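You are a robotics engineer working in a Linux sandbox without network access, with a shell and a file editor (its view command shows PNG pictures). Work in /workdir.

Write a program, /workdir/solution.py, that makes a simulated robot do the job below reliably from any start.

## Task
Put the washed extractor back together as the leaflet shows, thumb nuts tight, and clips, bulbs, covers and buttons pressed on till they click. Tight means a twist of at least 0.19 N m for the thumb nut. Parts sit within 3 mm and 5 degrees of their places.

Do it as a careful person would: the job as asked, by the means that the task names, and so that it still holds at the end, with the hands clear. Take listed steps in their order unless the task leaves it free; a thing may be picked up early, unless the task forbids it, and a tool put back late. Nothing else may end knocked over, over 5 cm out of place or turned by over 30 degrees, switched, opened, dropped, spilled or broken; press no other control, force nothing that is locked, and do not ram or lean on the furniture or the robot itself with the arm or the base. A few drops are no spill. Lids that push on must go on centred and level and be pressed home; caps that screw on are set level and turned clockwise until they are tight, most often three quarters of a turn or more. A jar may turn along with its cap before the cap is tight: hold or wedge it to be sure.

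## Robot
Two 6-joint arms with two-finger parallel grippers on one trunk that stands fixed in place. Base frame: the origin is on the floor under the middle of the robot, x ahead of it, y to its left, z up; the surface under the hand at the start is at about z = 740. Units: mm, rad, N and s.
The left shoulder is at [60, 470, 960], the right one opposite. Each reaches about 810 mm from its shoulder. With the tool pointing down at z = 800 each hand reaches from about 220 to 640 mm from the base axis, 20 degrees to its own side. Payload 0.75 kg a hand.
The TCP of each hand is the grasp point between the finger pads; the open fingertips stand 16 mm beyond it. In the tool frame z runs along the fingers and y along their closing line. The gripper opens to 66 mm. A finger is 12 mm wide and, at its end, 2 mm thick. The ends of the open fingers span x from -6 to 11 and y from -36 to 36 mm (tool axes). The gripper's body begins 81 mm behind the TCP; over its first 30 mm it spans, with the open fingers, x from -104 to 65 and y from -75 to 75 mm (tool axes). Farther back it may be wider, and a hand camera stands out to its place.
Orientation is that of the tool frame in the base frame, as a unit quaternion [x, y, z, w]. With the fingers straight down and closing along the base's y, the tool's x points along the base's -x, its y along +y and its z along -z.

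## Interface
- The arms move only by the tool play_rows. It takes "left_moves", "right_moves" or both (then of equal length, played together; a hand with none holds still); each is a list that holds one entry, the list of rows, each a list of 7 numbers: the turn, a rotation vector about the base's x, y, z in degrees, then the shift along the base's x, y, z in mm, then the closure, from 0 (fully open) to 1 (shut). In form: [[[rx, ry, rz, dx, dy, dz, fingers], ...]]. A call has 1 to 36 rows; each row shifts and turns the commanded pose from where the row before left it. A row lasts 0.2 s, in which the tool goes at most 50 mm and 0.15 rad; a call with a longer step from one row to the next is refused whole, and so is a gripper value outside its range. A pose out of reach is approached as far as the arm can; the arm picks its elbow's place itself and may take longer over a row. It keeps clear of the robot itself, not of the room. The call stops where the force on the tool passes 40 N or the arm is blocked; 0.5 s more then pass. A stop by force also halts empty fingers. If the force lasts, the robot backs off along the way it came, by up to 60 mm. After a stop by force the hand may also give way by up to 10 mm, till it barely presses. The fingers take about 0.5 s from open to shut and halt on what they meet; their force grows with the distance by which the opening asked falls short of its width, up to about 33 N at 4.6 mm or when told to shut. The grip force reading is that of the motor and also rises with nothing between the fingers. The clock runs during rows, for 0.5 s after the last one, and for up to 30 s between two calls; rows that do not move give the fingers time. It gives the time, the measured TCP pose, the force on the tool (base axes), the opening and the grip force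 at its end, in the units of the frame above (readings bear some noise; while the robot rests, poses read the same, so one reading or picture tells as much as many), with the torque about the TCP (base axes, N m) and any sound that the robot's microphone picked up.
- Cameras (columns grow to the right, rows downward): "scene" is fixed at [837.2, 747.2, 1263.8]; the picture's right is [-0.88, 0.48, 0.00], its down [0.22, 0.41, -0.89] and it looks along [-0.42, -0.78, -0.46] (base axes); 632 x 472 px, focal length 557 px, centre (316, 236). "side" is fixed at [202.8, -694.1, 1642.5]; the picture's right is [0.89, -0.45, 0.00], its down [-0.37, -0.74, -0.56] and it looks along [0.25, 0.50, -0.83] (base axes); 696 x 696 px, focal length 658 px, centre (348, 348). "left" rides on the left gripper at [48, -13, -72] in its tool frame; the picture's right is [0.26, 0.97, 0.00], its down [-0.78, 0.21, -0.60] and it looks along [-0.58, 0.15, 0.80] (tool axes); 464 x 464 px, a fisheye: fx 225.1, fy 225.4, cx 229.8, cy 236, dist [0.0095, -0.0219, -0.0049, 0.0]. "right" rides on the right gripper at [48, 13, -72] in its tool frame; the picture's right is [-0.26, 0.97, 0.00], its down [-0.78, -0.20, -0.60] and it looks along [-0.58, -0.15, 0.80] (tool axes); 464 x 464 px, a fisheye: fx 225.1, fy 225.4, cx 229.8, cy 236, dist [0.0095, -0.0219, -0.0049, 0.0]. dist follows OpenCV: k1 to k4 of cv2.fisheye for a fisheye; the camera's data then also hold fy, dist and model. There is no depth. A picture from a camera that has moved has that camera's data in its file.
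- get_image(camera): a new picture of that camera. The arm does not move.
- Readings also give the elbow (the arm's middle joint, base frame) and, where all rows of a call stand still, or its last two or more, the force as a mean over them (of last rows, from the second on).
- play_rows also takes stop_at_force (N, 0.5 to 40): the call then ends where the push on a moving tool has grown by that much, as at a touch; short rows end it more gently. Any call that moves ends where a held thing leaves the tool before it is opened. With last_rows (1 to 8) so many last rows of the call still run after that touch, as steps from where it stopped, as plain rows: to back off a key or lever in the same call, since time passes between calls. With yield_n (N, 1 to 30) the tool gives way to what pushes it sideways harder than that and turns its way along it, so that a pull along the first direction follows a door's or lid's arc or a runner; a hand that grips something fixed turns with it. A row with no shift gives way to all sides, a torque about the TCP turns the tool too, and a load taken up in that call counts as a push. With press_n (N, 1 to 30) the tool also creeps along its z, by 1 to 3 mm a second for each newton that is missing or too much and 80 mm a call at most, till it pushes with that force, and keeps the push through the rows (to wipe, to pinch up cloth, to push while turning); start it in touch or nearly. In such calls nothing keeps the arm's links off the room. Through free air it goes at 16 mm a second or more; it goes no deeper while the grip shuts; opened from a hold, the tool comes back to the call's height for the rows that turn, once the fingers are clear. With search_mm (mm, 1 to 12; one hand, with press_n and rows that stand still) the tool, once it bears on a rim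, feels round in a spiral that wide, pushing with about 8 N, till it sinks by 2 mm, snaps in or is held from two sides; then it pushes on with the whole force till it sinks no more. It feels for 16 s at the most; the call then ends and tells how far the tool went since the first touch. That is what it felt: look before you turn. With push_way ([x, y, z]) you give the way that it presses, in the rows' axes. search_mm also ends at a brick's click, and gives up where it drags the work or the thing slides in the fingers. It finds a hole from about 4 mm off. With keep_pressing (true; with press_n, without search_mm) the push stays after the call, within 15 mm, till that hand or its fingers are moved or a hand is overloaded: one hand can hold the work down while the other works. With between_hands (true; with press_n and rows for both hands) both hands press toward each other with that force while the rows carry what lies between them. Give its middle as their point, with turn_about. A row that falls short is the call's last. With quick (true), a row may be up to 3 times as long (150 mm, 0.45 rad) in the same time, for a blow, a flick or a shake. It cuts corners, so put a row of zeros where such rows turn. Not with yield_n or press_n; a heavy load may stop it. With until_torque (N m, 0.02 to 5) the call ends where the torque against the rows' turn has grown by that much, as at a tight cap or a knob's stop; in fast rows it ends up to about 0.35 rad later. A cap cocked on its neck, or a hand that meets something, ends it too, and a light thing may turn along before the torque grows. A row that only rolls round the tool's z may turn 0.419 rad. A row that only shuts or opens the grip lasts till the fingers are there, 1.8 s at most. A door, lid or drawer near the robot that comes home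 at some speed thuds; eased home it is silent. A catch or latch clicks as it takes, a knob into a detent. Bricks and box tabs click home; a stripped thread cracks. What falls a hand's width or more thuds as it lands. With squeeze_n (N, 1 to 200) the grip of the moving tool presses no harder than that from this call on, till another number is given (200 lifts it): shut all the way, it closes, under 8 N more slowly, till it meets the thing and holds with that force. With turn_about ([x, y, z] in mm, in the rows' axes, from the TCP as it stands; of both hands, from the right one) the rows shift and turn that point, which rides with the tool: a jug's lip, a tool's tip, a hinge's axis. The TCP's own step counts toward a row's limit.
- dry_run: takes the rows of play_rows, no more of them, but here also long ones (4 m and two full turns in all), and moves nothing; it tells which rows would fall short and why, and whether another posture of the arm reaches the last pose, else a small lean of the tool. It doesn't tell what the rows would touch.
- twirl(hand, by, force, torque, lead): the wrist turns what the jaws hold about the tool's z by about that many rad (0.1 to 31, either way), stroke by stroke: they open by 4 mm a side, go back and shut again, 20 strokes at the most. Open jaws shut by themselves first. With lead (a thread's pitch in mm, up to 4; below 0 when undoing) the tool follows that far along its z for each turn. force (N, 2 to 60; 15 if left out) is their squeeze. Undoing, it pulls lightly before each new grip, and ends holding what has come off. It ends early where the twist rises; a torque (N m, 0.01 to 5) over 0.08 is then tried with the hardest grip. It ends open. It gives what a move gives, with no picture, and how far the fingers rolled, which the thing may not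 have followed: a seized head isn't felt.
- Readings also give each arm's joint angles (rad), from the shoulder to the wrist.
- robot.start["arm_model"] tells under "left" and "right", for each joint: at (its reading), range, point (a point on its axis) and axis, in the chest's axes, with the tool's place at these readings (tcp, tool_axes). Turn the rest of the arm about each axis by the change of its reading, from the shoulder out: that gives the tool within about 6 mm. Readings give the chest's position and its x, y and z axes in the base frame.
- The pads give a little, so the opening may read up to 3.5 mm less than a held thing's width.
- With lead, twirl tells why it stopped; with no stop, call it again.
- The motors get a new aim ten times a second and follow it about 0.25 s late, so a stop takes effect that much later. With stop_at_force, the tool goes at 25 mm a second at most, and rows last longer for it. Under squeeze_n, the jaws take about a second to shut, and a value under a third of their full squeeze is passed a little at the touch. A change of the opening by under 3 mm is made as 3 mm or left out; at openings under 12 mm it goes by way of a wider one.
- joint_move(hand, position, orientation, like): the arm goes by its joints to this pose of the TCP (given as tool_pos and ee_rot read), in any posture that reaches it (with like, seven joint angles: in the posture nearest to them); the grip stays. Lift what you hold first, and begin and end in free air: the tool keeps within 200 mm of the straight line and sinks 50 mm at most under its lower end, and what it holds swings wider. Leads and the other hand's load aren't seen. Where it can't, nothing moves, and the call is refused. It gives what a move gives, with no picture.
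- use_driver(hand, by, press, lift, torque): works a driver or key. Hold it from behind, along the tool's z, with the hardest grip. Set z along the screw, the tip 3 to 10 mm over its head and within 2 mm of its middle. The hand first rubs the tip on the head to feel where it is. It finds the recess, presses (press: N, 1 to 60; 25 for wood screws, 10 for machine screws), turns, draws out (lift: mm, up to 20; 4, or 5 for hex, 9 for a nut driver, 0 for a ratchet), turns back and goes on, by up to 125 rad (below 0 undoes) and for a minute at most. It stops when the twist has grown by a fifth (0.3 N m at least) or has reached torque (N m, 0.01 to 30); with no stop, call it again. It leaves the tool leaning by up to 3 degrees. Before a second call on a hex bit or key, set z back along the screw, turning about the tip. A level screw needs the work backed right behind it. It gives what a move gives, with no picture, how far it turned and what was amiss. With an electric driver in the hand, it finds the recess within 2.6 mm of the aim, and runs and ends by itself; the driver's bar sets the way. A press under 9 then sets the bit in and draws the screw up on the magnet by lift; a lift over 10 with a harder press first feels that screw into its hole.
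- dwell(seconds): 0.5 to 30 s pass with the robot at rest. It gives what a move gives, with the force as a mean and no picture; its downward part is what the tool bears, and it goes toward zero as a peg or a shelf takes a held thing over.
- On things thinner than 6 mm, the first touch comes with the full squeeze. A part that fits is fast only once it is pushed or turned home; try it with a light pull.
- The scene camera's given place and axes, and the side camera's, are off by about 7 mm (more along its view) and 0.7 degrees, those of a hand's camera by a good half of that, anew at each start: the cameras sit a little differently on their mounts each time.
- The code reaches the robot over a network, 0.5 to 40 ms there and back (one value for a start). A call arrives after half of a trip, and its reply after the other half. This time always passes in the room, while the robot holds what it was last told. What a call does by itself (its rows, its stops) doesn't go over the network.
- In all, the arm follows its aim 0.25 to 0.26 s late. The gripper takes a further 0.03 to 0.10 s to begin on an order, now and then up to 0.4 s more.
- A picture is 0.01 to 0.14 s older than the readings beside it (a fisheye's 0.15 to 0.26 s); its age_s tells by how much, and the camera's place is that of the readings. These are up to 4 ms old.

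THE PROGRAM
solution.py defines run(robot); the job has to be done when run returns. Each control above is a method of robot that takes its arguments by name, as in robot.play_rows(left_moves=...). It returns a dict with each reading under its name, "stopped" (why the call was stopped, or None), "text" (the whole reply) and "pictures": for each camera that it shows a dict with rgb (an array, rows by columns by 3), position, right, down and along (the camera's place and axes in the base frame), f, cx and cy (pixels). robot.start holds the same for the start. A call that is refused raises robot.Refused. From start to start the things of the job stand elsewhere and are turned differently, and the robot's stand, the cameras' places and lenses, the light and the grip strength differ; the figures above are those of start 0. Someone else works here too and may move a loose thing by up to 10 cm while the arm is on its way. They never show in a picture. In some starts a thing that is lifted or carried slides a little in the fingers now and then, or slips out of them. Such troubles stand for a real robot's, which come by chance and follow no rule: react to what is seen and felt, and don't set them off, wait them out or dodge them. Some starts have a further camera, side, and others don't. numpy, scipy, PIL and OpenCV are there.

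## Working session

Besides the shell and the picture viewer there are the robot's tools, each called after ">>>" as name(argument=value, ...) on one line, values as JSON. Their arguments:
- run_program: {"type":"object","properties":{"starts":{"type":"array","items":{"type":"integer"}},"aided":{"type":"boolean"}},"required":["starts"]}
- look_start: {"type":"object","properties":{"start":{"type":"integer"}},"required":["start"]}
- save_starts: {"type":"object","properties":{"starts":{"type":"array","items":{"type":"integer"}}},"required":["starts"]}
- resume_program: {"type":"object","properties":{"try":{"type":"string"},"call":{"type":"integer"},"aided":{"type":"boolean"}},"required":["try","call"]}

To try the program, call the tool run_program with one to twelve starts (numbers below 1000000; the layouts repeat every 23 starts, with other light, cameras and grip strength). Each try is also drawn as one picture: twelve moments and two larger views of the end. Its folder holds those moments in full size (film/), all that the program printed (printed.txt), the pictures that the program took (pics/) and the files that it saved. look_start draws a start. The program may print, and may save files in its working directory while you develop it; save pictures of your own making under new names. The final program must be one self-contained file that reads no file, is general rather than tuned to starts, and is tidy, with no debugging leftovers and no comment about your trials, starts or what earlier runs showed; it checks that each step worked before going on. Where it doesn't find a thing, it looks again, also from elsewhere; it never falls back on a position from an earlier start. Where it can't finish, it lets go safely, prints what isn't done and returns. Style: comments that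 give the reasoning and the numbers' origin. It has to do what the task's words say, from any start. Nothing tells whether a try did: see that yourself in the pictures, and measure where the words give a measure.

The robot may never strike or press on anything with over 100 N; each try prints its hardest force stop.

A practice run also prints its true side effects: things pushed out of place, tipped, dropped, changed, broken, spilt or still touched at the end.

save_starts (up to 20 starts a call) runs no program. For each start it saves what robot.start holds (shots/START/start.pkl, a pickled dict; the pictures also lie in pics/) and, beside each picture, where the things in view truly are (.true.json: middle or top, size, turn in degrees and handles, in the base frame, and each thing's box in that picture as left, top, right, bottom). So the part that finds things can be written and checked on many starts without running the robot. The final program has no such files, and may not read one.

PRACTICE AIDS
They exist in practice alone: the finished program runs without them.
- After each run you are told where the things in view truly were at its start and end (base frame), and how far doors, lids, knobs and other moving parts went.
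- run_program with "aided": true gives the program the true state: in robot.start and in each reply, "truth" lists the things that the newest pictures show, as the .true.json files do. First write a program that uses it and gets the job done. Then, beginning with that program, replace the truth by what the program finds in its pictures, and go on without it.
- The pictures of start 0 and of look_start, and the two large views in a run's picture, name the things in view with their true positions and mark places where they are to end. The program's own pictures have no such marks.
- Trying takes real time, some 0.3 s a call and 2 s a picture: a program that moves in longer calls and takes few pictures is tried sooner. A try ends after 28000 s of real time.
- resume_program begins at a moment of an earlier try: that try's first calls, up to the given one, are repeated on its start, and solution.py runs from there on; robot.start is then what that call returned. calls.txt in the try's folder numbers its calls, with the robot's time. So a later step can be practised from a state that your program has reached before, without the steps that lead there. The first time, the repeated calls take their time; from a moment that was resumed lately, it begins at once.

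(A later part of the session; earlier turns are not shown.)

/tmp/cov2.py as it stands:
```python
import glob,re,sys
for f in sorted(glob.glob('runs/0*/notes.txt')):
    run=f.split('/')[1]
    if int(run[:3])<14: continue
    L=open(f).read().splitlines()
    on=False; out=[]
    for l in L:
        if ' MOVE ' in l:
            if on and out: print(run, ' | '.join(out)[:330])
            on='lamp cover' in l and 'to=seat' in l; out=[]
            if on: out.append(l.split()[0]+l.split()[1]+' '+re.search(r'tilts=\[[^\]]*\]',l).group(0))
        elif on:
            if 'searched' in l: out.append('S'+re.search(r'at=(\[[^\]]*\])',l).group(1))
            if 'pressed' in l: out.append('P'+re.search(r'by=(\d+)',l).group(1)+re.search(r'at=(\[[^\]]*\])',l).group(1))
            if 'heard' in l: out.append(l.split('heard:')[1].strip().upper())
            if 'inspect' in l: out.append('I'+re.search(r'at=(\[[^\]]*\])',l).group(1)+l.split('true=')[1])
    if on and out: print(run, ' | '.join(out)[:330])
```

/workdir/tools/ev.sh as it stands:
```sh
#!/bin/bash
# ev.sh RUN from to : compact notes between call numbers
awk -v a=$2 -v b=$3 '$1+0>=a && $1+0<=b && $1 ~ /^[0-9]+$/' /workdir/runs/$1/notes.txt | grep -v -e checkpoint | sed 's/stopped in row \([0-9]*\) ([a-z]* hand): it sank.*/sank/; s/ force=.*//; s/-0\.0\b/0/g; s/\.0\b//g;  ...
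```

```bash
cd /workdir && sed -i "s/if 'pressed' in l: out/if 'pressed by' in l: out/" /tmp/cov2.py && python3 /tmp/cov2.py | tail -90 | cut -c1-300
```

```text
016_start68 1638t2504 tilts=[0.0 0.2] | SNAP | I[-0.3 -0.7 -2.9]
016_start68 1667t2538 tilts=[0.1 -0.3] | SNAP | I[0.7 -1.4 -2.8][355,-10,810] y-133 t0
017_start70 1428t2007 tilts=[0.1 0.0] | SNAP | I[0.7 -0.6 -3.3][377,166,810] y56 t0
017_start70 1459t2044 tilts=[-0.2 0.0] | SNAP | I[-1.1 1.2 -5.1]
017_start71 1473t2032 tilts=[-0.2 0.0] | SNAP | I[-0.2 0.7 -3.2]
017_start71 1501t2067 tilts=[-0.3 0.0] | SNAP | I[0.6 -0.9 -3.4][430,95,810] y-77 t0
017_start72 1109t1678 tilts=[-0.1 0.0] | SNAP | I[-0.2 -0.2 -3.4]
017_start72 1139t1718 tilts=[0.1 0.0] | SNAP | I[1.4 -1.1 -3.6][381,67,810] y56 t0
017_start73 1528t2238 tilts=[-0.2 0.1] | SNAP | I[-0.4 0.3 -4.6]
017_start73 1553t2269 tilts=[-0.1 -0.0] | SNAP | I[0.9 -0.9 -3.6][315,168,810] y-73 t0
017_start74 1433t2110 tilts=[-0.2 0.0] | SNAP | I[-0.9 0.2 -4.7]
017_start74 1464t2147 tilts=[0.1 0.0] | SNAP | I[-0.1 1.0 -3.7][372,53,810] y-123 t0
017_start76 1192t1775 tilts=[-0.1 0.0] | SNAP | I[0.1 -1.1 -3.2]
017_start76 1222t1808 tilts=[7.8 8.0] | SNAP | I[-0.7 -1.1 -3.0][423,-49,810] y123 t0
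017_start80 1340t1896 tilts=[-0.0 0.0] | SNAP | I[0.2 2.4 -1.9][381,211,810] y16 t0
017_start80 1367t1930 tilts=[0.1 0.0] | SNAP | I[-0.6 1.8 -3.4]
017_start84 1571t2156 tilts=[0.0 -0.1] | SNAP | I[0.9 -1.1 -2.8][332,114,810] y-99 t0
017_start84 1601t2192 tilts=[-0.1 0.0] | SNAP | I[-0.6 1.3 -5.7]
017_start85 1494t2086 tilts=[0.0 -0.3] | SNAP | I[-0.7 -1.4 -2.2]
017_start85 1518t2113 tilts=[-0.2 -0.1] | SNAP | I[0.8 0.5 -4.7][323,153,810] y-80 t0
017_start87 1154t1706 tilts=[-0.1 0.0] | SNAP | I[0.2 2.0 -4.7][392,54,810] y-66 t0
017_start87 1184t1743 tilts=[-0.2 0.0] | SNAP | I[-0.6 0.3 -3.8]
017_start90 1154t1707 tilts=[-0.1 0.0] | I[0.4 -0.7 -2.7][399,49,811] y177 t0 | I[0.6 -1.1 -2.3][399,49,811] y177 t0 | SNAP | I[0.8 -0.6 -3.8][399,49,810] y176 t0
017_start90 1198t1760 tilts=[0.1 0.0] | SNAP | I[-0.6 2.2 -5.1]
017_start91 1328t1912 tilts=[0.0 -0.2] | SNAP | I[1.7 -1.0 -4.2][361,16,810] y-135 t0
017_start91 1356t1946 tilts=[0.0 -0.2] | SNAP | I[-0.4 -1.3 -2.1]
022_start111 1203t1777 tilts=[0.0 -0.1] | I[-0.9 1.4 -1.6] | I[-0.6 1.2 -1.3] | I[-0.5 -0.1 -2.5] | I[-0.6 -0.7 -1.6] | SNAP | I[-0.3 -0.4 -4.1]
022_start111 1269t1860 tilts=[0.0 -0.1] | SNAP | I[-0.5 -1.3 -3.1][311,2,810] y41 t0
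022_start112 1699t2274 tilts=[0.1 0.0] | SNAP | I[0.3 2.5 -8.2][469,100,810] y131 t0
022_start112 1723t2301 tilts=[-0.1 0.0] | SNAP | I[-0.3 1.5 -2.3]
023_start113 1142t1700 tilts=[-0.1 0.0] | S[1.4 0.8 -1.3] | SNAP | I[0.7 0.3 -4.6][398,49,810] y173 t0
023_start113 1177t1758 tilts=[0.0 0.0] | S[-0.4 1.1 -2.5] | SNAP | I[0.3 0.8 -2.6]
023_start114 1369t2073 tilts=[0.0 -0.1] | S[-0.5 1.1 -0.7] | SNAP | I[-0.2 1.2 -3.0]
023_start114 1405t2132 tilts=[15.0 15.1] | S[-1.6 -0.1 0.4] | SNAP | POP | I[-0.6 0.4 0.0][469,0,816] y-143 t22 | I[-0.4 -0.8 1.9][465,-1,814] y-144 t13 | SNAP | POP | I[1.0 0.1 0.0][461,-3,813] y-131 t10 | I[-0.0 -0.6 -0.3][457,-4,811] y-127 t0 | S[-0.8 1.5 -1.8] | SNAP | I[0.1 -0.3 -1.4][457,-4,81
023_start115 1550t2369 tilts=[-0.1 0.0] | S[0.0 0.1 1.3] | SNAP | I[0.1 0.7 -2.1]
023_start115 1580t2424 tilts=[8.2 8.0] | S[1.8 0.9 -0.0] | SNAP | I[0.8 0.3 -2.1][394,2,810] y118 t0
023_start117 1671t2326 tilts=[-0.0 -0.2] | S[0.5 0.1 -1.9] | SNAP | I[-0.7 0.5 -2.8]
023_start117 1707t2384 tilts=[-0.3 -0.0] | S[1.8 0.9 -1.1] | SNAP | I[1.0 0.3 -2.4][336,112,810] y-87 t0
023_start119 1613t2342 tilts=[-0.2 0.1] | S[0.8 -0.7 0.6] | SNAP | I[-1.5 0.2 -3.5]
023_start119 1645t2398 tilts=[-0.1 -0.0]
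023_start121 1474t2109 tilts=[0.0 -0.3] | THUD
023_start121 1490t2131 tilts=[0.1 0.1] | S[0.4 0.8 0.5] | SNAP | I[0.4 1.1 -3.8][316,149,810] y106 t0
023_start121 1523t2189 tilts=[0.1 -0.3] | S[-0.6 0.6 -1.5] | SNAP | I[-0.7 0.1 -2.6]
023_start123 1310t2036 tilts=[-0.0 -0.1] | S[0.3 0.2 -3.3] | I[1.9 0.7 -6.4] | I[0.9 0.0 -6.4] | I[0.4 0.6 -5.6] | I[0.3 0.4 -5.8] | S[-0.4 -0.5 -0.3] | I[0.6 0.2 -5.5] | I[1.0 -0.4 -5.9]
023_start123 1726t2702 tilts=[32.2 31.8] | S[4.0 -0.8 34.8] | S[5.9 -2.6 35.1] | S[4.9 -2.7 35.1] | S[3.1 -0.4 34.9]
023_start123 2396t3758 tilts=[0.0 -0.2] | S[2.6 0.4 33.4] | S[2.4 -2.5 31.0] | S[-2.0 -0.4 31.2] | S[-0.8 1.6 31.6]
023_start123 2513t3955 tilts=[0.4 0.1] | S[3.0 1.1 34.2] | S[4.8 -3.7 34.3] | S[4.2 -4.6 35.1] | S[6.5 -4.7 34.4]
023_start123 2602t4108 tilts=[0.5 -0.2] | S[0.7 0.6 34.6] | S[0.5 1.4 34.1] | S[2.0 1.7 34.3] | S[3.3 -3.1 34.2]
023_start123 2688t4254 tilts=[0.5 0.2] | S[-1.0 2.7 30.5] | S[-1.3 3.5 33.4] | S[-3.5 6.1 33.5] | S[-2.5 6.2 34.3]
023_start123 2777t4407 tilts=[0.5 -0.2] | S[0.1 1.3 34.6] | S[-4.2 7.2 34.8] | S[-6.1 6.0 34.4] | S[-5.9 6.5 34.6]
023_start123 2866t4555 tilts=[0.5 0.2] | S[0.3 -0.0 30.0] | S[2.7 -2.1 31.2] | S[3.4 -4.0 34.0] | S[2.4 -3.6 34.2]
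023_start123 2956t4710 tilts=[0.6 -0.1] | S[1.3 1.0 32.7] | S[2.0 1.3 33.8] | S[2.8 -1.3 32.9] | S[9.2 -6.9 33.0]
023_start123 3043t4858 tilts=[0.5 0.2] | S[0.5 -3.3 28.5] | S[3.3 -2.8 29.0] | S[3.4 -1.9 29.0] | S[3.0 1.6 28.7]
023_start123 3137t5020 tilts=[0.6 0.0] | S[1.1 0.5 31.1] | S[2.9 0.3 34.1] | S[3.4 -2.3 34.0] | S[4.5 -1.1 33.8]
023_start123 3223t5169 tilts=[9.9 -20.1]
023_start123 3548t5630 tilts=[15.6 14.9] | S[1.9 0.9 1.8] | SNAP | I[0.1 0.0 -1.5][583,-141,810] y175 t0
023_start124 1381t2041 tilts=[0.1 0.0] | S[0.1 -0.5 0.2] | SNAP | I[-0.1 0.4 -1.2]
023_start124 1408t2088 tilts=[0.0 -0.0] | S[0.8 0.2 -1.0] | SNAP | I[-0.4 0.2 -2.2][321,25,810] y-13 t0
023_start125 1538t2178 tilts=[0.0 -0.2] | S[-0.9 0.6 -1.8] | SNAP | I[-0.4 0.1 -1.4]
023_start125 1565t2228 tilts=[0.1 -0.0]
023_start127 1354t1958 tilts=[0.0 -0.3] | THUD
023_start127 1382t1996 tilts=[0.1 -0.3] | S[-0.4 0.6 -0.5] | SNAP | I[-0.8 -0.1 -2.5]
023_start127 1415t2054 tilts=[0.3 -0.3]
023_start131 1627t2347 tilts=[-0.2 0.0] | S[1.3 1.1 -1.2] | SNAP | I[0.5 0.1 -2.0][428,161,810] y-76 t0
023_start131 1657t2400 tilts=[-0.0 0.0] | S[-1.0 1.1 -0.5] | SNAP | I[-0.6 0.3 -1.4]
023_start135 1635t2288 tilts=[0.0 -0.3] | S[1.2 2.5 -1.3] | SNAP | I[0.7 0.4 -3.7][363,110,810] y130 t0
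023_start135 1662t2335 tilts=[0.2 -0.3] | S[-0.9 -1.1 -2.6] | SNAP | I[-0.5 0.5 -3.0]
024_start138 1256t1854 tilts=[0.0 0.0] | S[-0.3 -0.1 -0.2] | SNAP | I[-0.1 0.3 -1.4]
024_start138 1285t1907 tilts=[7.8 8.0] | S[0.6 1.3 0.9] | SNAP | I[0.4 0.2 -1.7][401,5,810] y119 t0
024_start139 1279t1853 tilts=[0.1 0.0] | S[1.2 0.3 -1.8] | SNAP | I[0.6 0.2 -2.4][380,164,810] y51 t0
024_start139 1308t1905 tilts=[-0.1 0.0] | S[0.7 0.3 -2.6] | SNAP | I[-0.6 0.2 -1.3]
024_start140 1441t2032 tilts=[-0.0 0.0] | S[-1.0 3.5 -1.5] | SNAP | I[-0.3 1.9 -2.7]
024_start140 1484t2090 tilts=[-0.3 0.0] | S[0.2 1.7 -1.3] | SNAP | I[0.6 0.4 -3.0][435,97,810] y-77 t0
024_start146 1163t1780 tilts=[-0.0 -0.1] | S[0.7 -0.6 -3.4] | I[0.9 0.3 -4.8] | I[0.9 0.3 -1.5] | I[0.9 -0.0 -2.5] | I[1.0 0.3 -6.0] | S[1.6 0.0 -3.0] | I[0.8 -0.2 -3.0] | I[0.8 -1.4 -4.1] | S[0.6 0.2 -2.4] | I[0.2 0.9 -0.7] | I[-0.3 1.6 -5.3] | S[0.9 0.0 -3.8] | I[-0.5 -0.2 -3.0] | I[-0.3 -1.5 -3.8
024_start147 1428t2038 tilts=[0.0 0.0] | S[-0.3 0.3 0.6] | SNAP | I[-0.0 0.3 -1.2]
024_start147 1458t2088 tilts=[0.0 -0.0] | S[-0.3 0.5 -0.1] | SNAP | I[-0.3 -0.1 -2.0][325,23,810] y-14 t0
024_start148 1520t2137 tilts=[0.0 -0.2] | S[-1.2 0.5 -1.4] | SNAP | I[-0.7 0.5 -2.7]
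024_start148 1549t2186 tilts=[0.1 -0.0] | S[1.3 3.4 -2.0] | SNAP | I[0.7 0.4 -3.1][345,94,810] y-122 t0
024_start150 1566t2182 tilts=[-0.1 -0.0] | S[0.0 1.0 0.0] | SNAP | I[0.6 0.4 -3.0][345,164,810] y56 t0
024_start150 1593t2233 tilts=[0.0 -0.2] | S[-0.3 1.1 -0.4] | SNAP | I[-1.1 1.0 -2.3]
024_start154 1479t2049 tilts=[0.0 -0.2] | S[0.1 -1.0 -0.5] | SNAP | I[-0.2 0.7 -2.2]
024_start154 1505t2095 tilts=[-0.2 -0.1] | S[1.3 0.4 -0.9] | SNAP | I[0.6 0.3 -2.8][324,148,810] y-78 t0
024_start155 1301t1923 tilts=[0.0 -0.1] | S[-0.5 0.2 0.6] | SNAP | I[-0.3 0.5 -2.8]
024_start155 1331t1974 tilts=[0.0 0.1] | S[3.7 2.8 -4.8] | SNAP | I[0.9 0.1 -2.5][328,2,810] y-15 t0
024_start157 1157t1752 tilts=[0.0 -0.1] | S[0.7 1.2 -0.3] | SNAP | I[-0.7 0.2 -2.6]
024_start157 1183t1798 tilts=[0.0 -0.1] | S[0.6 0.8 -0.5] | SNAP | POP | I[-3.0 -1.1 -4.5][319,10,817] y-26 t24 | I[-0.7 2.4 -3.0][320,6,814] y-23 t12 | SNAP | I[0.6 0.4 -1.7][320,-2,810] y-19 t0
024_start158 1484t2081 tilts=[0.0 -0.2] | S[2.1 3.3 -3.5] | SNAP | I[0.5 0.4 -3.2][360,111,810] y132 t0
024_start158 1516t2121 tilts=[0.2 -0.4] | S[-0.8 0.2 -1.8] | SNAP | I[-0.5 0.1 -1.2]
024_start160 1290t1897 tilts=[0.0 -0.0] | S[0.0 1.2 -0.2] | SNAP | I[-0.3 0.6 -3.1]
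024_start160 1321t1947 tilts=[0.1 0.1] | S[1.1 1.1 0.4] | SNAP | I[1.2 0.4 -3.4][352,1,810] y-137 t0
```

```bash
cd /workdir && ls runs | tr '\n' ' ' | cut -c1-3000; echo; bash tools/ev.sh 024_start146 1040 1086 | cut -c1-200; bash tools/ev.sh 023_start123 1305 1440 | cut -c1-200
```

```text
003_start0 004_start10 004_start3 004_start4 005_start10 005_start3 006_start26 007_start0 007_start1 007_start10 007_start11 007_start2 007_start3 007_start4 007_start5 007_start6 007_start7 007_start8 007_start9 008_start1 008_start4 009_start0 009_start3 010_start0 011_start0 012_start3 013_start0 014_start12 014_start13 014_start14 014_start15 014_start16 014_start17 014_start18 014_start19 014_start20 014_start21 014_start22 014_start31 015_start12 015_start22 015_start3 015_start4 015_start8 015_start9 016_start46 016_start52 016_start54 016_start55 016_start56 016_start58 016_start59 016_start60 016_start63 016_start65 016_start66 016_start68 017_start70 017_start71 017_start72 017_start73 017_start74 017_start76 017_start80 017_start84 017_start85 017_start87 017_start90 017_start91 018_start0 019_start0 020_start103 020_start105 020_start110 020_start92 020_start93 020_start95 020_start97 020_start99 021_start111 021_start112 022_start111 022_start112 023_start113 023_start114 023_start115 023_start117 023_start119 023_start121 023_start123 023_start124 023_start125 023_start127 023_start131 023_start135 024_start138 024_start139 024_start140 024_start146 024_start147 024_start148 024_start150 024_start154 024_start155 024_start157 024_start158 024_start160 

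1040 r MOVE bulb at=[459.4 -275.6 752.1] tilts=[45 -45] cost=276.95 to=[530 -440 744]
1043 r find bulb merit=0.97 moved=[1 3 -0.1 0.3 -0.1 0]
1046 r find bulb merit=0.88 moved=[-0.5 0 -0.6 -0.1 0 0]
1050 r grip off=[-0.2 0 -0.7 0.1 -0.5 -0.6] missed=1.16 width=14.60 want=16.20
1054 r sight bulb held=0.69 slid=[-0.1 -0.1 0.2 0 0.8 0] w=14.60
1058 r rest off=[-0.5 -0.3 0.1 0.2 0.2 0.2] lean=[0 -0.8 0]
1060 r MOVE bulb at=[530.4 -439.8 744] tilts=[0 -0.1] cost=16.15 to=seat
1063 r find bulb merit=0.96 moved=[0.1 0.8 -0.4 0 -0.1 0]
1066 r find bulb merit=0.89 moved=[0.6 -0.1 -0.5 -0.1 -0.1 0]
1069 r grip off=[1.7 0.4 0.3 0.1 0.8 -0.4] missed=0.35 width=14.60 want=16
1073 r sight bulb held=0.88 slid=[-0.5 -0.4 -0.1 0.1 0 0] w=14.60
1073 - body sup=0.99 n=167 off=[-0.3 1.3 -0.1 0.1 -0.1 0]
1076 r sight bulb held=0.92 slid=[-0.1 0.1 0.1 0.3 0.1 0] w=14.60
1076 - body sup=0.98 n=144 off=[0 0.9 0 0.2 -0.1 0.1]
1077 r offered at=[0.2 0 12.3] bias=[0 0 0]
1078 lower[0.6 0 7.3][0.5 -0.3 3.6][0.9 -0.8 -0.2]
1081 > heard: snap
1081 r pressed by=20 at=[1.2 -0.8 -1.4] F=[0.8 2 24.6] w=14.60
1082 r relaxed at=[1.2 -0.7 -1.5] F=[-0.7 0.5 3.6]
1086 - body sup=0.99 n=173 off=[0.1 0.2 0 0.1 -0.1 0]
1086 r inspect bulb at=[0.3 0.4 -1.8] want=1.00 sup=0.90 n=81 true=[284,-186,807] y95 t0
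1086 l MOVE bulb at=[299 460.9 748.1] tilts=[-42 48] cost=290.10 to=[310 50 740]
1310 - fallen bulb worth=0.25 merit=0.08 at=[417.5 581.4 754.7] lean=26.42
1310 FAILED no bulb is in sight and in reach
1310 r MOVE lamp cover at=[321.1 -281.9 740] tilts=[0 -0.1] cost=30.65 to=seat
1314 r find lamp cover merit=0.97 moved=[1.1 -0.8 0.5 0.1 0.1 0]
1317 r find lamp cover merit=0.89 moved=[0 -0.2 1.1 0.1 -0.2 0]
1321 r grip off=[-0.3 0.9 0.1 -0.2 0.4 -0.3] missed=0.34 width=41.90 want=43
1325 r sight lamp cover held=0.83 slid=[0.4 -0.4 0.2 0.3 0.4 0] w=41.90
1325 - body sup=0.96 n=197 off=[0.1 -0.3 0.6 0.2 0 0]
1328 r sight lamp cover held=0.77 slid=[-0.2 0.3 0.2 0 -0.3 0] w=41.90
1328 - body sup=0.98 n=188 off=[0 0.1 0.5 0.3 0 0]
1329 r offered at=[0.2 0.7 8.9] bias=[0 0 0]
1330 lower[0 -0.3 4.3][-0.2 0.4 -1.2]
1332 > the right: [0.7, 0.3, -0.3]
1333 r searched at=[0.3 0.2 -3.3]
1334 r pressed by=20 at=[0.4 0.2 -3.6] F=[-1.6 4.3 22.8] w=41.90
1335 r pressed by=27 at=[0.3 0 -3.9] F=[-1.9 3.7 31] w=41.90
1337 > the right: [0.3, 0.2, -0.3]
1339 r pressed by=33 at=[0.3 0 -4.3] F=[-1.6 4.3 34.1] w=41.90
1340 r relaxed at=[0 0.1 -4.2] F=[-1.5 4.5 -3.2]
1344 - body sup=0.94 n=318 off=[-1.6 -1 1.9 0 0.2 -0.2]
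1344 r inspect lamp cover at=[1.9 0.7 -6.4] want=1.00 sup=0.73 n=119 true=
1344 r AGAIN tilt=-0.12
1347 - body sup=0.94 n=309 off=[0.2 0.1 0.8 0.2 0 0]
1347 r inspect lamp cover at=[0.9 0 -6.4] want=1.00 sup=0.93 n=120 true=
1350 r grip off=[0.2 0.5 0.6 -0.7 -0.2 -0.1] missed=0.37 width=41.90 want=43
1351 r pressed by=20 at=[-0.9 0.4 0.1] F=[-1.5 -0.8 24.7] w=41.90
1352 r pressed by=27 at=[-0.9 0.3 0.1] F=[-2.3 -3.1 28] w=41.90
1354 > the right: [0.6, 0, -0.3]
1356 r pressed by=33 at=[0.3 1.1 -0.3] F=[1 1 31.9] w=41.90
1357 r relaxed at=[-0.6 0.3 -0.2] F=[2.3 2.7 1.2]
1361 - body sup=0.97 n=294 off=[0.7 0.4 0.4 0.4 0 0.1]
1361 r inspect lamp cover at=[0.4 0.6 -5.6] want=1.00 sup=0.79 n=120 true=
1361 r AGAIN tilt=-0.12
1364 - body sup=0.92 n=311 off=[-0.1 0.2 0.5 0.3 0 0]
1364 r inspect lamp cover at=[0.3 0.4 -5.8] want=1.00 sup=0.90 n=121 true=
1369 r grip off=[-0.4 0.3 0 -0.6 0.1 0] missed=0.44 width=41.90 want=43
1372 r sight lamp cover held=0.79 slid=[0.2 -0.3 1 1.1 0 0] w=41.90
1372 - body sup=0.98 n=203 off=[0.3 0.1 0 0.3 0 0.1]
1375 r sight lamp cover held=0.76 slid=[0 0 -0.1 0.2 -0.1 0] w=41.90
1375 - body sup=0.98 n=184 off=[0.3 -0.1 0.3 0.3 0 0]
1376 r offered at=[0.4 -0.1 9.2] bias=[0 0 0]
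1377 lower[0.1 0.6 3.7][-0.9 -0.3 0.1]
1379 > the right: [0.4, 0, -0.3]
1380 r searched at=[-0.4 -0.5 -0.3]
1381 r pressed by=20 at=[-0.4 -0.6 -0.5] F=[-0.3 2.8 22.7] w=41.90
1382 r pressed by=27 at=[-0.4 -0.6 -0.5] F=[0.1 4.8 30.4] w=41.90
1384 > the right: [0.5, 0.1, -0.2]
1386 r pressed by=33 at=[-0.2 -0.6 -2.3] F=[-1.5 3.9 32.6] w=41.90
1387 r relaxed at=[-0.3 -0.5 -2.3] F=[-1.2 5.4 0.8]
1391 - body sup=0.96 n=312 off=[0 -0.1 0.5 0.3 0 0]
1391 r inspect lamp cover at=[0.6 0.2 -5.5] want=1.00 sup=0.79 n=120 true=
1391 r AGAIN tilt=-0.02
1394 - body sup=0.98 n=488 off=[-0.6 0.7 0.3 0.2 0 -0.1]
1394 r inspect lamp cover at=[1 -0.4 -5.9] want=1.00 sup=0.94 n=122 true=
1398 r grip off=[0.5 0.2 0.6 0.1 0.4 -0.2] missed=0.75 width=41.90 want=43
1401 DROP lamp cover 1 4 [ 294. -192. 857.] [([424, 114, 757], 0)]
1401 - SETBACK why=the lamp cover slipped out
1404 - search found=[]
1410 - fallen lamp cover worth=1.93 merit=0.06 at=[537.3 -509.6 775.6] lean=33.40
1416 - fallen lamp cover worth=0.98 merit=0.30 at=[250.1 -195.4 813.8] lean=17.64
1419 - search found=[]
1422 - search found=[]
1428 - fallen lamp cover worth=1.32 merit=0.14 at=[268.5 -234.3 783.6] lean=45.92
1431 - search found=[]
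1437 - fallen lamp cover worth=1.74 merit=0.18 at=[439.6 -0.9 816.1] lean=37.04
```

```bash
cd /workdir && cat src/40_arm.py src/75_steps.py
```

```text
# ----------------------------------------------------------------------------------------------
# One arm: readings, pictures and motion
# ----------------------------------------------------------------------------------------------

FULL_OPENING = 66.0
PAD = np.array([4.0, 0.0, 12.0])  # the point of the tool that is brought onto a part's axis
SQUEEZE = 30  # N, a little under the gripper's full force
STIFFNESS = 1000 * np.array([90, 240, 310, 55, 140, 100])  # of the joints in N mm a radian, from how a pushing tool gives way
# A finger in the tool frame, y counted outward from its pad: two convex pieces, and three edges
# of its outline with the background on their left. Measured in the hand cameras' pictures.
BLADE = np.array([(-0.8, 0, 16), (9, 0, 16), (9, 2, 16), (-0.8, 2, 16), (-21, 6, -40), (18, 23, -30), (18, 5, -30),
                  (-29, 10, -64), (14, 28, -52)])
KNUCKLE = np.array([(x, y, z) for y in (6, 28) for x, z in ((20, -37), (25, -43), (27, -49), (15, -78), (-27, -75))])
FINGER_EDGES = np.vstack([line((-15.1, 4.0, -23.2), (-0.8, 0, 16), 2.5), line((-0.8, 0, 16), (9, 0, 16), 1),
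                          line((9, 2, 16), (14.5, 14.3, -11.6), 2.5)])


def both_fingers(points, opening):
    one = points + [0, opening / 2, 0]
    return one, one * [1, -1, 1]


class Arm:
    def __init__(self, robot, name):
        self.robot, self.name, self.side = robot, name, 1 if name == "left" else -1
        start = robot.start
        self.kin = Kinematics(start["arm_model"][name], np.array(start["chest position"]).round())
        self.offsets = np.zeros(6)  # true joint angles less the read ones
        self.slack = np.zeros(6)  # where in its dead band each joint's command stands
        self.load = np.zeros(6)  # how much farther it stands, to make the tool push
        self.closure, self.sounds = 0.0, ""
        self.failed = []  # tool poses at which something went wrong
        self.cast = np.ones(3, np.float32)
        heading = self.side * 5 * DEG  # parked high over its own side, out of the other arm's way
        self.parking = pose(tool_axes(heading, 0), self.kin.shoulder + 330 * toward(heading) + 30 * UP)
        self.read(start)
        self.given_mount = inverse(self.kin.forward(self.q)) @ Picture(start["pictures"][name]).given
        self.mount = self.given_mount.copy()  # the camera's true pose in the tool frame

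    def read(self, reply):
        name = self.name
        self.q = self.kin.solve(pose(Rotation.from_quat(reply[name + "_ee_rot"]).as_matrix(), reply[name + "_tool_pos"]))
        self.width = reply[name + "_width"]
        self.force = np.array(reply[name + "_wrist_force"])
        self.reply = reply
        self.sounds += "".join(text for text in reply["text"].splitlines() if text.startswith("heard"))

    @property
    def pose(self):
        return self.kin.forward(self.q + self.offsets)

    @property
    def dropped(self):
        return "left the tool" in (self.reply["stopped"] or "")

    @property
    def fell_short(self):
        """A row that is out of reach ends its call."""
        return "out of reach" in self.reply["text"]

    # ---- pictures

    def look(self):
        self.read(self.robot.dwell(seconds=0.6))  # a picture is up to 0.26 s old, and the arm creeps on after a move
        return self.develop(Picture(self.robot.get_image(camera=self.name)["pictures"][self.name]))

    def develop(self, picture, margin=2):
        """Give a picture its true pose and strike out the fingers, with a margin in pixels."""
        if not hasattr(picture, "q"):
            picture.q, picture.width = self.kin.solve(picture.given @ inverse(self.given_mount)), self.width
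        picture.tool = self.kin.forward(picture.q + self.offsets)
        picture.pose, picture.cast = picture.tool @ self.mount, self.cast
        covered = np.zeros_like(picture.disc)
        covered[415:] = 1  # the gripper's rail
        for piece in (*both_fingers(BLADE, picture.width), *both_fingers(KNUCKLE, picture.width)):
            P = apply(inverse(self.mount), piece)
            P = P[cv2.convexHull((P[:, :2] / np.maximum(P[:, 2:], 1)).astype(np.float32), returnPoints=False)[:, 0]]
            border = np.linspace(P, np.roll(P, -1, 0), 6, endpoint=False, axis=1).reshape(-1, 3)
            cv2.fillPoly(covered, [np.round(picture.project(border)).astype(np.int32)], 1)
        picture.free = picture.disc & (1 - cv2.dilate(covered, np.ones((2 * margin + 1,) * 2, np.uint8)))
        picture.black = np.median(picture.raw[:415][(picture.disc & covered)[:415] > 0])  # the fingers tell the exposure
        return picture

    def fit_fingers(self, pictures):
        """Where the open fingers stand before the camera. In the mean of many pictures they alone
        stay sharp. The mount is off by some millimetres, but hardly turned."""
        view, mean = copy.copy(pictures[0]), np.mean([p.pale() for p in pictures], 0)
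        view.pose, view.free = self.given_mount, view.disc
        one = FINGER_EDGES + [0, view.width / 2, 0, 0, 0, 0]
        edges = [(np.vstack([one, one * [1, -1, 1, -1, 1, -1]]), mean)]
        fits = [Fit(view, pose(p=shift), lambda T: edges, (14, 10, 7, 5, 3, 2, 2), pose(), [5] * 3 + [0.2 * DEG] * 3)
                for shift in np.vstack([np.zeros(3), 5 * np.eye(3), -5 * np.eye(3)])]
        return max(fits, key=lambda fit: fit.support)

    # ---- motion

    def play(self, rows, **options):
        self.read(self.robot.play_rows(**{self.name + "_moves": [rows]}, **options))
        return self.reply

    def still(self, count):
        return [[0, 0, 0, 0, 0, 0, self.closure]] * count

    def rows(self, A, B):
        shift, turn = B[:3, 3] - A[:3, 3], to_rotvec(B[:3, :3] @ A[:3, :3].T)
        n = int(max(norm(shift) / 49, norm(turn) / 0.148)) + 1  # a row may go 50 mm and 0.15 rad
        return [[*(turn / DEG / n).tolist(), *(shift / n).tolist(), self.closure]] * n

    def dead_band(self):
        """Half the angle by which a joint's command can move before friction lets the joint
        follow: the least that quick reversals show, as making up for more sets the arm hunting.
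        The shoulder's grows with its load; the elbow's fades as the arm stretches."""
        wrist = self.kin.wrist(self.pose)
        shoulder, elbow = 0.55 + 0.2 * (norm(wrist[:2]) - 450) / 150, np.interp(norm(wrist), (490, 590), (0.25, 0))
        return np.array([0.13, shoulder, elbow, 0.05, 0.05, 0.15]) * DEG

    def command(self, q):
        """The pose to ask for so that the joints come to read q: the arm's weight bends the
        shoulder, the elbow and the wrist by so many degrees."""
        T, axes, _ = self.kin.links(q)
        reach, lever = norm(self.kin.wrist(T)[:2]), axes[4] @ np.cross(UP, T[:3, 2])
        return self.kin.forward(q - np.array([0, 1.13 + 0.41 * (reach - 450) / 150, 0.55, 0, 0.5 * lever, 0]) * DEG)

    def drive(self, goals, rest=1, forces=None, **options):
        """Take the arm through true joint angles, pushing with a force at each if any is given;
        tells whether it got through. Each joint's command runs ahead of the joint by its dead
        band, so that the joint turns round when the path does; that of a joint which is to stay
        goes to the middle of the band, where small errors don't move it."""
        band, start, q, slack, rows = self.dead_band(), self.q, self.q + self.load, self.slack, []
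        if forces is not None:
            goals = [goal + self.kin.jacobian(goal, apply(self.kin.forward(goal), PAD))[:3].T @ force / STIFFNESS for goal, force in zip(goals, forces)]
        command = self.command(q + slack)
        for goal in np.array(goals) - self.offsets:
            slack = np.where(np.abs(goal - q) > 0.05 * DEG, np.sign(goal - q) * np.maximum(band, slack * np.sign(goal - q)), 0.6 * slack)
            q, target = goal, self.command(goal + slack)
            rows += self.rows(command, target)
            command = target
        rows += self.still(rest)
        for first in range(0, len(rows), 36):
            if self.play(rows[first:first + 36], **options)["stopped"] or (self.fell_short and first + 36 < len(rows)):
                self.slack = self.load = np.zeros(6)  # after a stop the command is the measured pose
                return False
        self.load = (q - self.q) * (forces is not None)
        stuck = (np.abs(self.q - start) < 0.12 * DEG) & (forces is None)
        self.slack = np.where(stuck, np.clip(slack + q - self.q, -2 * band - 0.2 * DEG, 2 * band + 0.2 * DEG), np.clip(slack, -band, band))
        return True

    def follow(self, path, **options):
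        return self.drive([self.kin.solve(T) for T in path], **options)

    def line(self, T, step=25.0, **options):
        return self.follow(self.kin.straight(self.pose, T, step), **options)

    def swing(self, T, **options):
        return self.follow(self.kin.swing(self.pose, T), **options)

    def steer(self, T, point, **options):
        """A short move that brings a point of the tool to where it would be at T. The waist and
        the shoulder stick most, so the wrist takes up small errors by leaning a little."""
        now = self.pose
        rise = (apply(T, point) - apply(now, point))[2]
        base = raised(now, rise) if abs(rise) > 1.5 else now
        error = np.r_[apply(T, point) - apply(base, point), to_rotvec(T[:3, :3] @ base[:3, :3].T)]
        if norm(error[:3]) > 4 or norm(error[3:]) > 2 * DEG:
            return self.line(T, 12, **options)
        q = self.kin.solve(base)
        weights = 1 / np.array([0.25, 0.25, 0.7, 1.2 * DEG, 1.2 * DEG, 0.5 * DEG])
        ease = np.array([0.15, 0.3 if abs(rise) > 3 else 0.1, 0.5, 2, 2, 1]) * DEG
        A = weights[:, None] * self.kin.jacobian(q, apply(base, point)) * ease
        step = ease * np.linalg.solve(A.T @ A + np.eye(6), A.T @ (weights * error))
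        return self.drive(np.linspace(self.q + self.offsets, q + step, int(abs(rise) / 10) + 2)[1:], **options)

    def settle(self, T, point, within=1.0, tries=4):
        """Correct by the readings until the point is within so many mm sideways, twice that in height."""
        for _ in range(tries):
            near = norm((apply(T, point) - apply(self.pose, point)) * [1, 1, 0.5]) < within and norm(gap(self.pose, T)[3:]) < 1.5 * DEG
            if near or not self.steer(T, point):
                break

    def press(self, force):
        """Push straight down with so many N. Merely aiming lower would also push sideways, as hard
        as downward when the hand leans."""
        self.drive([self.q + self.offsets] * 8, 3, np.linspace(0, -force * UP, 9)[1:])

    def relax(self):
        """Stop pushing, or the hand would drop when it opens. The joints' friction keeps a few N up."""
        self.play(self.rows(self.command(self.q + self.slack + self.load), self.command(self.q)) + self.still(1))
        self.slack = self.load = np.zeros(6)

    def feel(self, span):
        """Push down lightly, feeling round for a hole within so many mm."""
        if not self.play(self.still(5), press_n=8, push_way=[0, 0, -1], search_mm=span)["stopped"]:
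            self.play(self.still(5), press_n=1, push_way=[0, 0, -1])
        self.slack = self.load = np.zeros(6)

    def preset(self, opening):
        """The opening for the moves to come."""
        self.closure = float(np.clip(1 - opening / FULL_OPENING, 0, 1))

    def open(self, opening, rest=3):
        self.preset(opening)
        self.play(self.still(rest))

    def shut(self, squeeze=SQUEEZE):
        self.preset(0)
        self.play(self.still(4), squeeze_n=squeeze)

    def within_reach(self, T, spare=24):
        """T, drawn toward the shoulder as far as needed."""
        while self.kin.reach_left(T) < spare:
            T = shifted(T, -4 * toward(self.kin.bearing(T[:3, 3])))
        return T

    @property
    def parked(self):
        return norm(gap(self.pose, self.parking)[:3]) < 40

    def park(self):
        if not self.parked:
            self.swing(self.parking)


def calibrate(arms, views, fingers, body):
    """Joint offsets, camera mounts and the body's pose that explain the views, each an arm, a
    picture and the body's pose in the camera. The spreads are what the readings are off by."""
    noise = np.array([0.6] * 3 + [0.15 * DEG] * 3)
    spread = np.array([1, 1, 1, 2.5, 2.5, 2.5]) * DEG
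    units = np.array([1, 1, 1, DEG, DEG, DEG])

    def adopt(x):
        for arm, own in zip(arms, x[4:].reshape(2, 12)):
            arm.offsets = own[:6] * spread
            arm.mount = inverse(fingers[arm].pose @ small(own[6:] * units)) @ arm.given_mount
        return pose(rot_z(yaw_of(body) + x[3] * DEG), [*(body[:2, 3] + x[:2]), TABLE + BODY_HEIGHT + x[2]])

    def misfit(x):
        back = inverse(adopt(x))
        out = [gap(inverse(M), back @ arm.kin.forward(p.q + arm.offsets) @ arm.mount) / noise for arm, p, M in views]
        for arm, own in zip(arms, x[4:].reshape(2, 12)):
            out += [own[:6], (own[6:] * units) @ np.linalg.cholesky(fingers[arm].information)]
        return np.concatenate(out + [x[:4] / [50, 50, 3, 10]])

    return adopt(least_squares(misfit, np.zeros(28), loss="soft_l1", f_scale=2).x)


# ----------------------------------------------------------------------------------------------
# The leaflet's steps
# ----------------------------------------------------------------------------------------------

class Seat:
    """Where a part belongs in the body's frame, and the heights of its foot: it meets what guides
    it at `mouth`, its own weight takes it down to `rest`, and it ends at `depth`. A part that is
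    well guided may be let go higher by one of the `lifts`."""

    def __init__(self, kind, place, mouth, rest, depth=None, lifts=(0,)):
        self.kind, self.place, self.mouth, self.rest, self.lifts = kind, np.array(place), mouth, rest, lifts
        self.depth = rest if depth is None else depth
        self.slop = max(2.5, 0.25 * (mouth - rest))  # from so much higher it can only drop home

    def at(self, z):
        return pose(p=(*self.place, z))

    def filled(self):
        return Sighting(self.kind, self.at(self.depth), 1.0)


GUARD_SEAT = Seat(GUARD, FAN, 14, 0)
STEPS = [[Seat(IMPELLER, FAN, 0, -36, lifts=(0, 8, 16))],
         [Seat(NUT, FAN, -6, -12.5, -18.5)],
         [GUARD_SEAT],
         [Seat(NUT, stud, 14, 9, 3) for stud in STUDS],
         [Seat(CHARCOAL, well, 0, -32.5, lifts=(0, 10, 20)) for well in WELLS],
         [Seat(GREASE, well, 0, -7) for well in WELLS],
         [Seat(CLIP, peg, 11, 1, 0) for peg in PEGS],
         [Seat(BULB, socket, 9, 1, 0) for socket in SOCKETS],
         [Seat(COVER, socket, 6, 1, 0) for socket in SOCKETS],
         [Seat(CUP, POCKET, 0, -18)],
         *([Seat(BUTTONS[colour], disc, 11, 1, 0)] for colour, disc in DISCS.items())]
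CLICKING = (CLIP, BULB, COVER, *BUTTONS.values())
```

```bash
cd /workdir && python3 /tmp/cov2.py | grep -E "start(54|8|31|100|77) " | cut -c1-400; echo; python3 /tmp/cov2.py | grep -v SNAP | grep "S\[\|I\[" | cut -c1-200 | head -20;  echo; python3 /tmp/cov2.py | head -60 | cut -c1-200; grep -n "lamp cover" runs/016_start54/notes.txt | cut -c1-220 | head -40
```

```text
014_start31 1411t2517 tilts=[7.9 8.0] | I[0.7 -0.2 -4.4] | I[2.3 -1.5 -7.7] | I[2.9 -1.6 -5.3] | I[2.9 -1.5 -8.3] | S[0.3 0.1 4.0] | S[0.9 -0.2 2.7] | I[0.3 -0.5 -5.5] | I[-0.2 -1.2 2.8] | I[0.4 -1.9 4.2]
015_start8 1329t2029 tilts=[-0.1 0.0] | I[1.1 -1.3 -2.6] | I[-0.5 -1.7 -0.8] | I[0.4 -1.0 0.1] | I[0.7 -1.1 1.2] | I[-0.0 -1.3 2.8] | I[-0.8 1.8 -6.3] | I[-0.4 -0.0 -3.5]
016_start54 1175t1705 tilts=[8.1 8.1] | SNAP | I[0.7 -1.8 -2.6]
016_start54 1206t1742 tilts=[-35.2 -34.9] | SNAP | I[0.3 -1.8 -2.6][280,-230,810] y108 t0

014_start31 1411t2517 tilts=[7.9 8.0] | I[0.7 -0.2 -4.4] | I[2.3 -1.5 -7.7] | I[2.9 -1.6 -5.3] | I[2.9 -1.5 -8.3] | S[0.3 0.1 4.0] | S[0.9 -0.2 2.7] | I[0.3 -0.5 -5.5] | I[-0.2 -1.2 2.8] | I[0.4 -1.9 
015_start8 1329t2029 tilts=[-0.1 0.0] | I[1.1 -1.3 -2.6] | I[-0.5 -1.7 -0.8] | I[0.4 -1.0 0.1] | I[0.7 -1.1 1.2] | I[-0.0 -1.3 2.8] | I[-0.8 1.8 -6.3] | I[-0.4 -0.0 -3.5]
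023_start123 1310t2036 tilts=[-0.0 -0.1] | S[0.3 0.2 -3.3] | I[1.9 0.7 -6.4] | I[0.9 0.0 -6.4] | I[0.4 0.6 -5.6] | I[0.3 0.4 -5.8] | S[-0.4 -0.5 -0.3] | I[0.6 0.2 -5.5] | I[1.0 -0.4 -5.9]
023_start123 1726t2702 tilts=[32.2 31.8] | S[4.0 -0.8 34.8] | S[5.9 -2.6 35.1] | S[4.9 -2.7 35.1] | S[3.1 -0.4 34.9]
023_start123 2396t3758 tilts=[0.0 -0.2] | S[2.6 0.4 33.4] | S[2.4 -2.5 31.0] | S[-2.0 -0.4 31.2] | S[-0.8 1.6 31.6]
023_start123 2513t3955 tilts=[0.4 0.1] | S[3.0 1.1 34.2] | S[4.8 -3.7 34.3] | S[4.2 -4.6 35.1] | S[6.5 -4.7 34.4]
023_start123 2602t4108 tilts=[0.5 -0.2] | S[0.7 0.6 34.6] | S[0.5 1.4 34.1] | S[2.0 1.7 34.3] | S[3.3 -3.1 34.2]
023_start123 2688t4254 tilts=[0.5 0.2] | S[-1.0 2.7 30.5] | S[-1.3 3.5 33.4] | S[-3.5 6.1 33.5] | S[-2.5 6.2 34.3]
023_start123 2777t4407 tilts=[0.5 -0.2] | S[0.1 1.3 34.6] | S[-4.2 7.2 34.8] | S[-6.1 6.0 34.4] | S[-5.9 6.5 34.6]
023_start123 2866t4555 tilts=[0.5 0.2] | S[0.3 -0.0 30.0] | S[2.7 -2.1 31.2] | S[3.4 -4.0 34.0] | S[2.4 -3.6 34.2]
023_start123 2956t4710 tilts=[0.6 -0.1] | S[1.3 1.0 32.7] | S[2.0 1.3 33.8] | S[2.8 -1.3 32.9] | S[9.2 -6.9 33.0]
023_start123 3043t4858 tilts=[0.5 0.2] | S[0.5 -3.3 28.5] | S[3.3 -2.8 29.0] | S[3.4 -1.9 29.0] | S[3.0 1.6 28.7]
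023_start123 3137t5020 tilts=[0.6 0.0] | S[1.1 0.5 31.1] | S[2.9 0.3 34.1] | S[3.4 -2.3 34.0] | S[4.5 -1.1 33.8]
024_start146 1163t1780 tilts=[-0.0 -0.1] | S[0.7 -0.6 -3.4] | I[0.9 0.3 -4.8] | I[0.9 0.3 -1.5] | I[0.9 -0.0 -2.5] | I[1.0 0.3 -6.0] | S[1.6 0.0 -3.0] | I[0.8 -0.2 -3.0] | I[0.8 -1.4 -4.1] | S[0.6 0.2

014_start12 621t900 tilts=[-0.1 0.0] | SNAP | I[0.8 -1.0 -1.5][440,161,810] y41 t0
014_start12 646t933 tilts=[-0.0 0.0] | S[-0.9 -2.2 3.2] | SNAP | I[-1.0 -0.5 -3.1]
014_start13 718t1128 tilts=[0.2 0.0] | S[1.7 3.2 -1.2] | SNAP | I[0.5 1.1 -4.4][434,195,810] y-149 t0
014_start13 747t1174 tilts=[0.1 0.0] | SNAP | I[-0.3 1.7 -4.0]
014_start14 517t803 tilts=[0.0 0.0] | I[-0.2 -0.2 -4.4] | I[0.1 -0.3 -1.6] | SNAP | I[0.1 -0.3 -2.6]
014_start14 551t846 tilts=[-0.1 0.0] | S[2.3 0.1 -1.6] | SNAP | I[0.8 -0.9 -1.9][378,45,810] y-92 t0
014_start15 461t699 tilts=[-0.2 0.0]
014_start15 463t703 tilts=[0.1 0.0] | SNAP | I[-0.1 1.5 -4.7]
014_start15 487t732 tilts=[-0.1 0.0] | SNAP | I[0.8 -0.2 -2.5][379,108,810] y-136 t0
014_start16 614t894 tilts=[0.1 0.0] | S[-0.5 -0.8 1.2] | SNAP | I[-0.1 -0.2 -2.9]
014_start16 638t929 tilts=[-0.2 0.0] | S[1.2 -1.0 0.3] | SNAP | I[0.5 -0.0 -4.1][440,147,810] y-28 t0
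014_start17 451t630 tilts=[-0.2 0.0]
014_start18 721t1223 tilts=[-0.2 0.0]
014_start18 732t1240 tilts=[-0.0 0.0] | I[2.1 -1.5 -2.5][396,55,811] y-118 t0 | I[0.7 -1.3 -2.2][396,55,811] y-118 t0 | SNAP | I[0.6 -1.2 -1.5][395,55,810] y-120 t0
014_start18 766t1288 tilts=[0.4 0.0]
014_start18 769t1297 tilts=[0.0 0.0] | SNAP | I[-0.5 -0.4 -3.9]
014_start19 564t913 tilts=[-0.0 0.0] | SNAP | I[-1.1 -0.3 -3.2]
014_start19 583t941 tilts=[7.9 8.0] | SNAP | I[-0.4 -1.2 -1.4][391,0,810] y-18 t0
014_start20 654t982 tilts=[0.2 0.0]
014_start20 656t985 tilts=[0.1 0.0] | SNAP | I[-0.3 2.5 -0.5]
014_start20 677t1009 tilts=[0.2 0.0] | S[0.1 -0.9 -0.4] | SNAP | I[0.6 -1.5 -1.0][451,99,810] y105 t0
014_start21 479t705 tilts=[0.1 0.0] | SNAP | I[-0.2 2.5 -4.4]
014_start21 501t734 tilts=[-0.2 0.0] | SNAP | I[0.6 -0.2 -2.5][397,48,810] y178 t0
014_start22 1487t2891 tilts=[-0.2 0.0]
014_start22 1552t3011 tilts=[14.9 15.0] | S[0.0 -0.6 1.2] | SNAP | I[0.5 -1.4 -1.2][452,0,810] y-43 t0
014_start31 1411t2517 tilts=[7.9 8.0] | I[0.7 -0.2 -4.4] | I[2.3 -1.5 -7.7] | I[2.9 -1.6 -5.3] | I[2.9 -1.5 -8.3] | S[0.3 0.1 4.0] | S[0.9 -0.2 2.7] | I[0.3 -0.5 -5.5] | I[-0.2 -1.2 2.8] | I[0.4 -1.9 
015_start12 1762t2396 tilts=[0.0 0.0] | SNAP | I[-0.0 0.8 -0.5][451,141,810] y67 t0
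015_start12 1790t2431 tilts=[0.0 0.0] | SNAP | I[0.3 0.0 -3.0]
015_start22 1538t2334 tilts=[0.0 0.1] | SNAP | I[0.0 -0.1 -4.3]
015_start22 1565t2366 tilts=[15.1 15.0] | S[1.3 -0.4 -1.3] | SNAP | I[1.9 -0.5 -4.4][410,-22,810] y-127 t0
015_start3 1170t1783 tilts=[0.0 0.0] | SNAP | I[-1.0 -0.9 -3.0]
015_start3 1197t1818 tilts=[0.1 0.0] | SNAP | I[0.5 1.3 -5.3][379,66,810] y69 t0
015_start4 1356t1949 tilts=[-0.2 0.0] | S[-3.2 -0.5 -0.7] | SNAP | I[-1.5 -1.1 -3.7]
015_start4 1385t1989 tilts=[-0.1 -0.0] | SNAP | I[0.9 -1.1 -3.0][293,161,810] y-74 t0
015_start8 1329t2029 tilts=[-0.1 0.0] | I[1.1 -1.3 -2.6] | I[-0.5 -1.7 -0.8] | I[0.4 -1.0 0.1] | I[0.7 -1.1 1.2] | I[-0.0 -1.3 2.8] | I[-0.8 1.8 -6.3] | I[-0.4 -0.0 -3.5]
015_start9 1547t2280 tilts=[0.0 0.0] | SNAP | I[-1.1 0.3 -4.0]
015_start9 1574t2315 tilts=[21.1 21.0] | S[0.6 -1.7 -0.2] | SNAP | I[0.5 -1.6 -2.0][470,16,810] y-87 t0
016_start46 1452t2069 tilts=[0.0 -0.0] | SNAP | I[-0.1 -0.6 -3.5]
016_start46 1478t2105 tilts=[-0.1 0.1] | SNAP | I[1.1 -1.3 -3.6][282,3,810] y123 t0
016_start52 1341t1839 tilts=[-0.1 -0.0] | SNAP | I[-0.3 -0.5 -4.1]
016_start52 1370t1876 tilts=[0.1 -0.1] | SNAP | I[0.5 0.6 -4.7][326,152,810] y108 t0
016_start54 1175t1705 tilts=[8.1 8.1] | SNAP | I[0.7 -1.8 -2.6]
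016_start54 1206t1742 tilts=[-35.2 -34.9] | SNAP | I[0.3 -1.8 -2.6][280,-230,810] y108 t0
016_start55 1642t2263 tilts=[0.0 0.1] | S[-0.9 -1.5 0.2] | SNAP | I[-0.4 -0.7 -3.2]
016_start55 1670t2311 tilts=[0.0 -0.5] | SNAP | I[0.9 -0.8 -3.6][340,11,810] y-92 t0
016_start56 1028t1348 tilts=[-0.0 0.0] | SNAP | I[0.8 -0.5 -2.7][435,112,810] y-117 t0
016_start56 1056t1383 tilts=[-0.2 0.0] | SNAP | I[-0.4 -0.5 -3.6]
016_start58 1504t1987 tilts=[0.1 0.0] | SNAP | I[0.4 0.5 -5.0][390,159,810] y56 t0
016_start58 1534t2024 tilts=[0.1 -0.3] | SNAP | I[-0.8 -0.1 -5.2]
016_start59 1708t2428 tilts=[0.1 -0.0] | S[-1.5 -1.2 -1.3] | SNAP | I[-1.3 -1.3 -4.3]
016_start59 1741t2478 tilts=[0.1 -0.5] | SNAP | I[0.5 0.8 -5.2][343,209,810] y-152 t0
016_start60 1276t1886 tilts=[-0.2 0.1] | SNAP | I[0.8 -1.2 -2.6][333,32,810] y-94 t0
016_start60 1302t1918 tilts=[0.1 -0.1] | SNAP | I[-0.6 0.0 -4.5]
016_start63 1380t1953 tilts=[0.0 0.1] | I[-0.1 -0.9 -0.7] | I[-0.3 -0.3 -2.0] | SNAP | I[-0.5 -0.9 -3.1]
016_start63 1425t2006 tilts=[0.3 -0.0] | SNAP | I[1.1 -1.1 -3.8][326,4,810] y4 t0
016_start65 1303t1878 tilts=[0.0 0.1] | SNAP | I[0.7 -1.4 -2.5][315,-2,810] y10 t0
016_start65 1335t1917 tilts=[0.0 0.0] | SNAP | I[-0.1 0.7 -4.7]
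016_start66 1771t2529 tilts=[0.2 0.0] | SNAP | I[0.5 0.5 -3.8][468,100,810] y132 t0
016_start66 1795t2555 tilts=[0.1 0.0] | SNAP | I[-0.1 -0.2 -3.0]
016_start68 1638t2504 tilts=[0.0 0.2] | SNAP | I[-0.3 -0.7 -2.9]
576:1175 t1705 == checkpoint lamp cover
577:1175 t1705 r MOVE lamp cover at=[322.2 -282.0 740.0] tilts=[8.1 8.1] cost=66.93 to=seat
578:1178 t1711 r find lamp cover merit=0.97 moved=[-0.6 -8.8 1.3 0.2 0.2 0.0]
579:1181 t1713 r find lamp cover merit=0.88 moved=[-0.0 0.0 1.4 0.2 0.0 -0.0]
581:1190 t1726 r sight lamp cover held=0.85 slid=[1.5 0.1 -1.4 0.2 0.3 -0.1] w=40.60
583:1194 t1729 r sight lamp cover held=0.82 slid=[0.3 -0.1 -0.4 0.2 -0.1 -0.1] w=40.60
591:1206 t1742 r inspect lamp cover at=[0.7 -1.8 -2.6] want=1.00 sup=0.75 n=123 true=
592:1206 t1742 r MOVE lamp cover at=[427.8 114.4 739.7] tilts=[-35.2 -34.9] cost=139.60 to=seat
593:1209 t1751 r find lamp cover merit=1.00 moved=[-0.5 1.3 -0.3 -0.1 0.1 0.0]
594:1212 t1754 r find lamp cover merit=1.00 moved=[0.1 0.2 0.0 0.0 -0.0 -0.0]
596:1221 t1768 r sight lamp cover held=0.88 slid=[0.4 0.4 -1.0 -0.2 0.8 -0.3] w=41.70
598:1224 t1771 r sight lamp cover held=0.88 slid=[0.2 -0.0 -0.9 -0.4 -1.0 -0.8] w=41.70
607:1234 t1782 r inspect lamp cover at=[0.3 -1.8 -2.6] want=1.00 sup=0.94 n=141 true=[280,-230,810] y108 t0
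```

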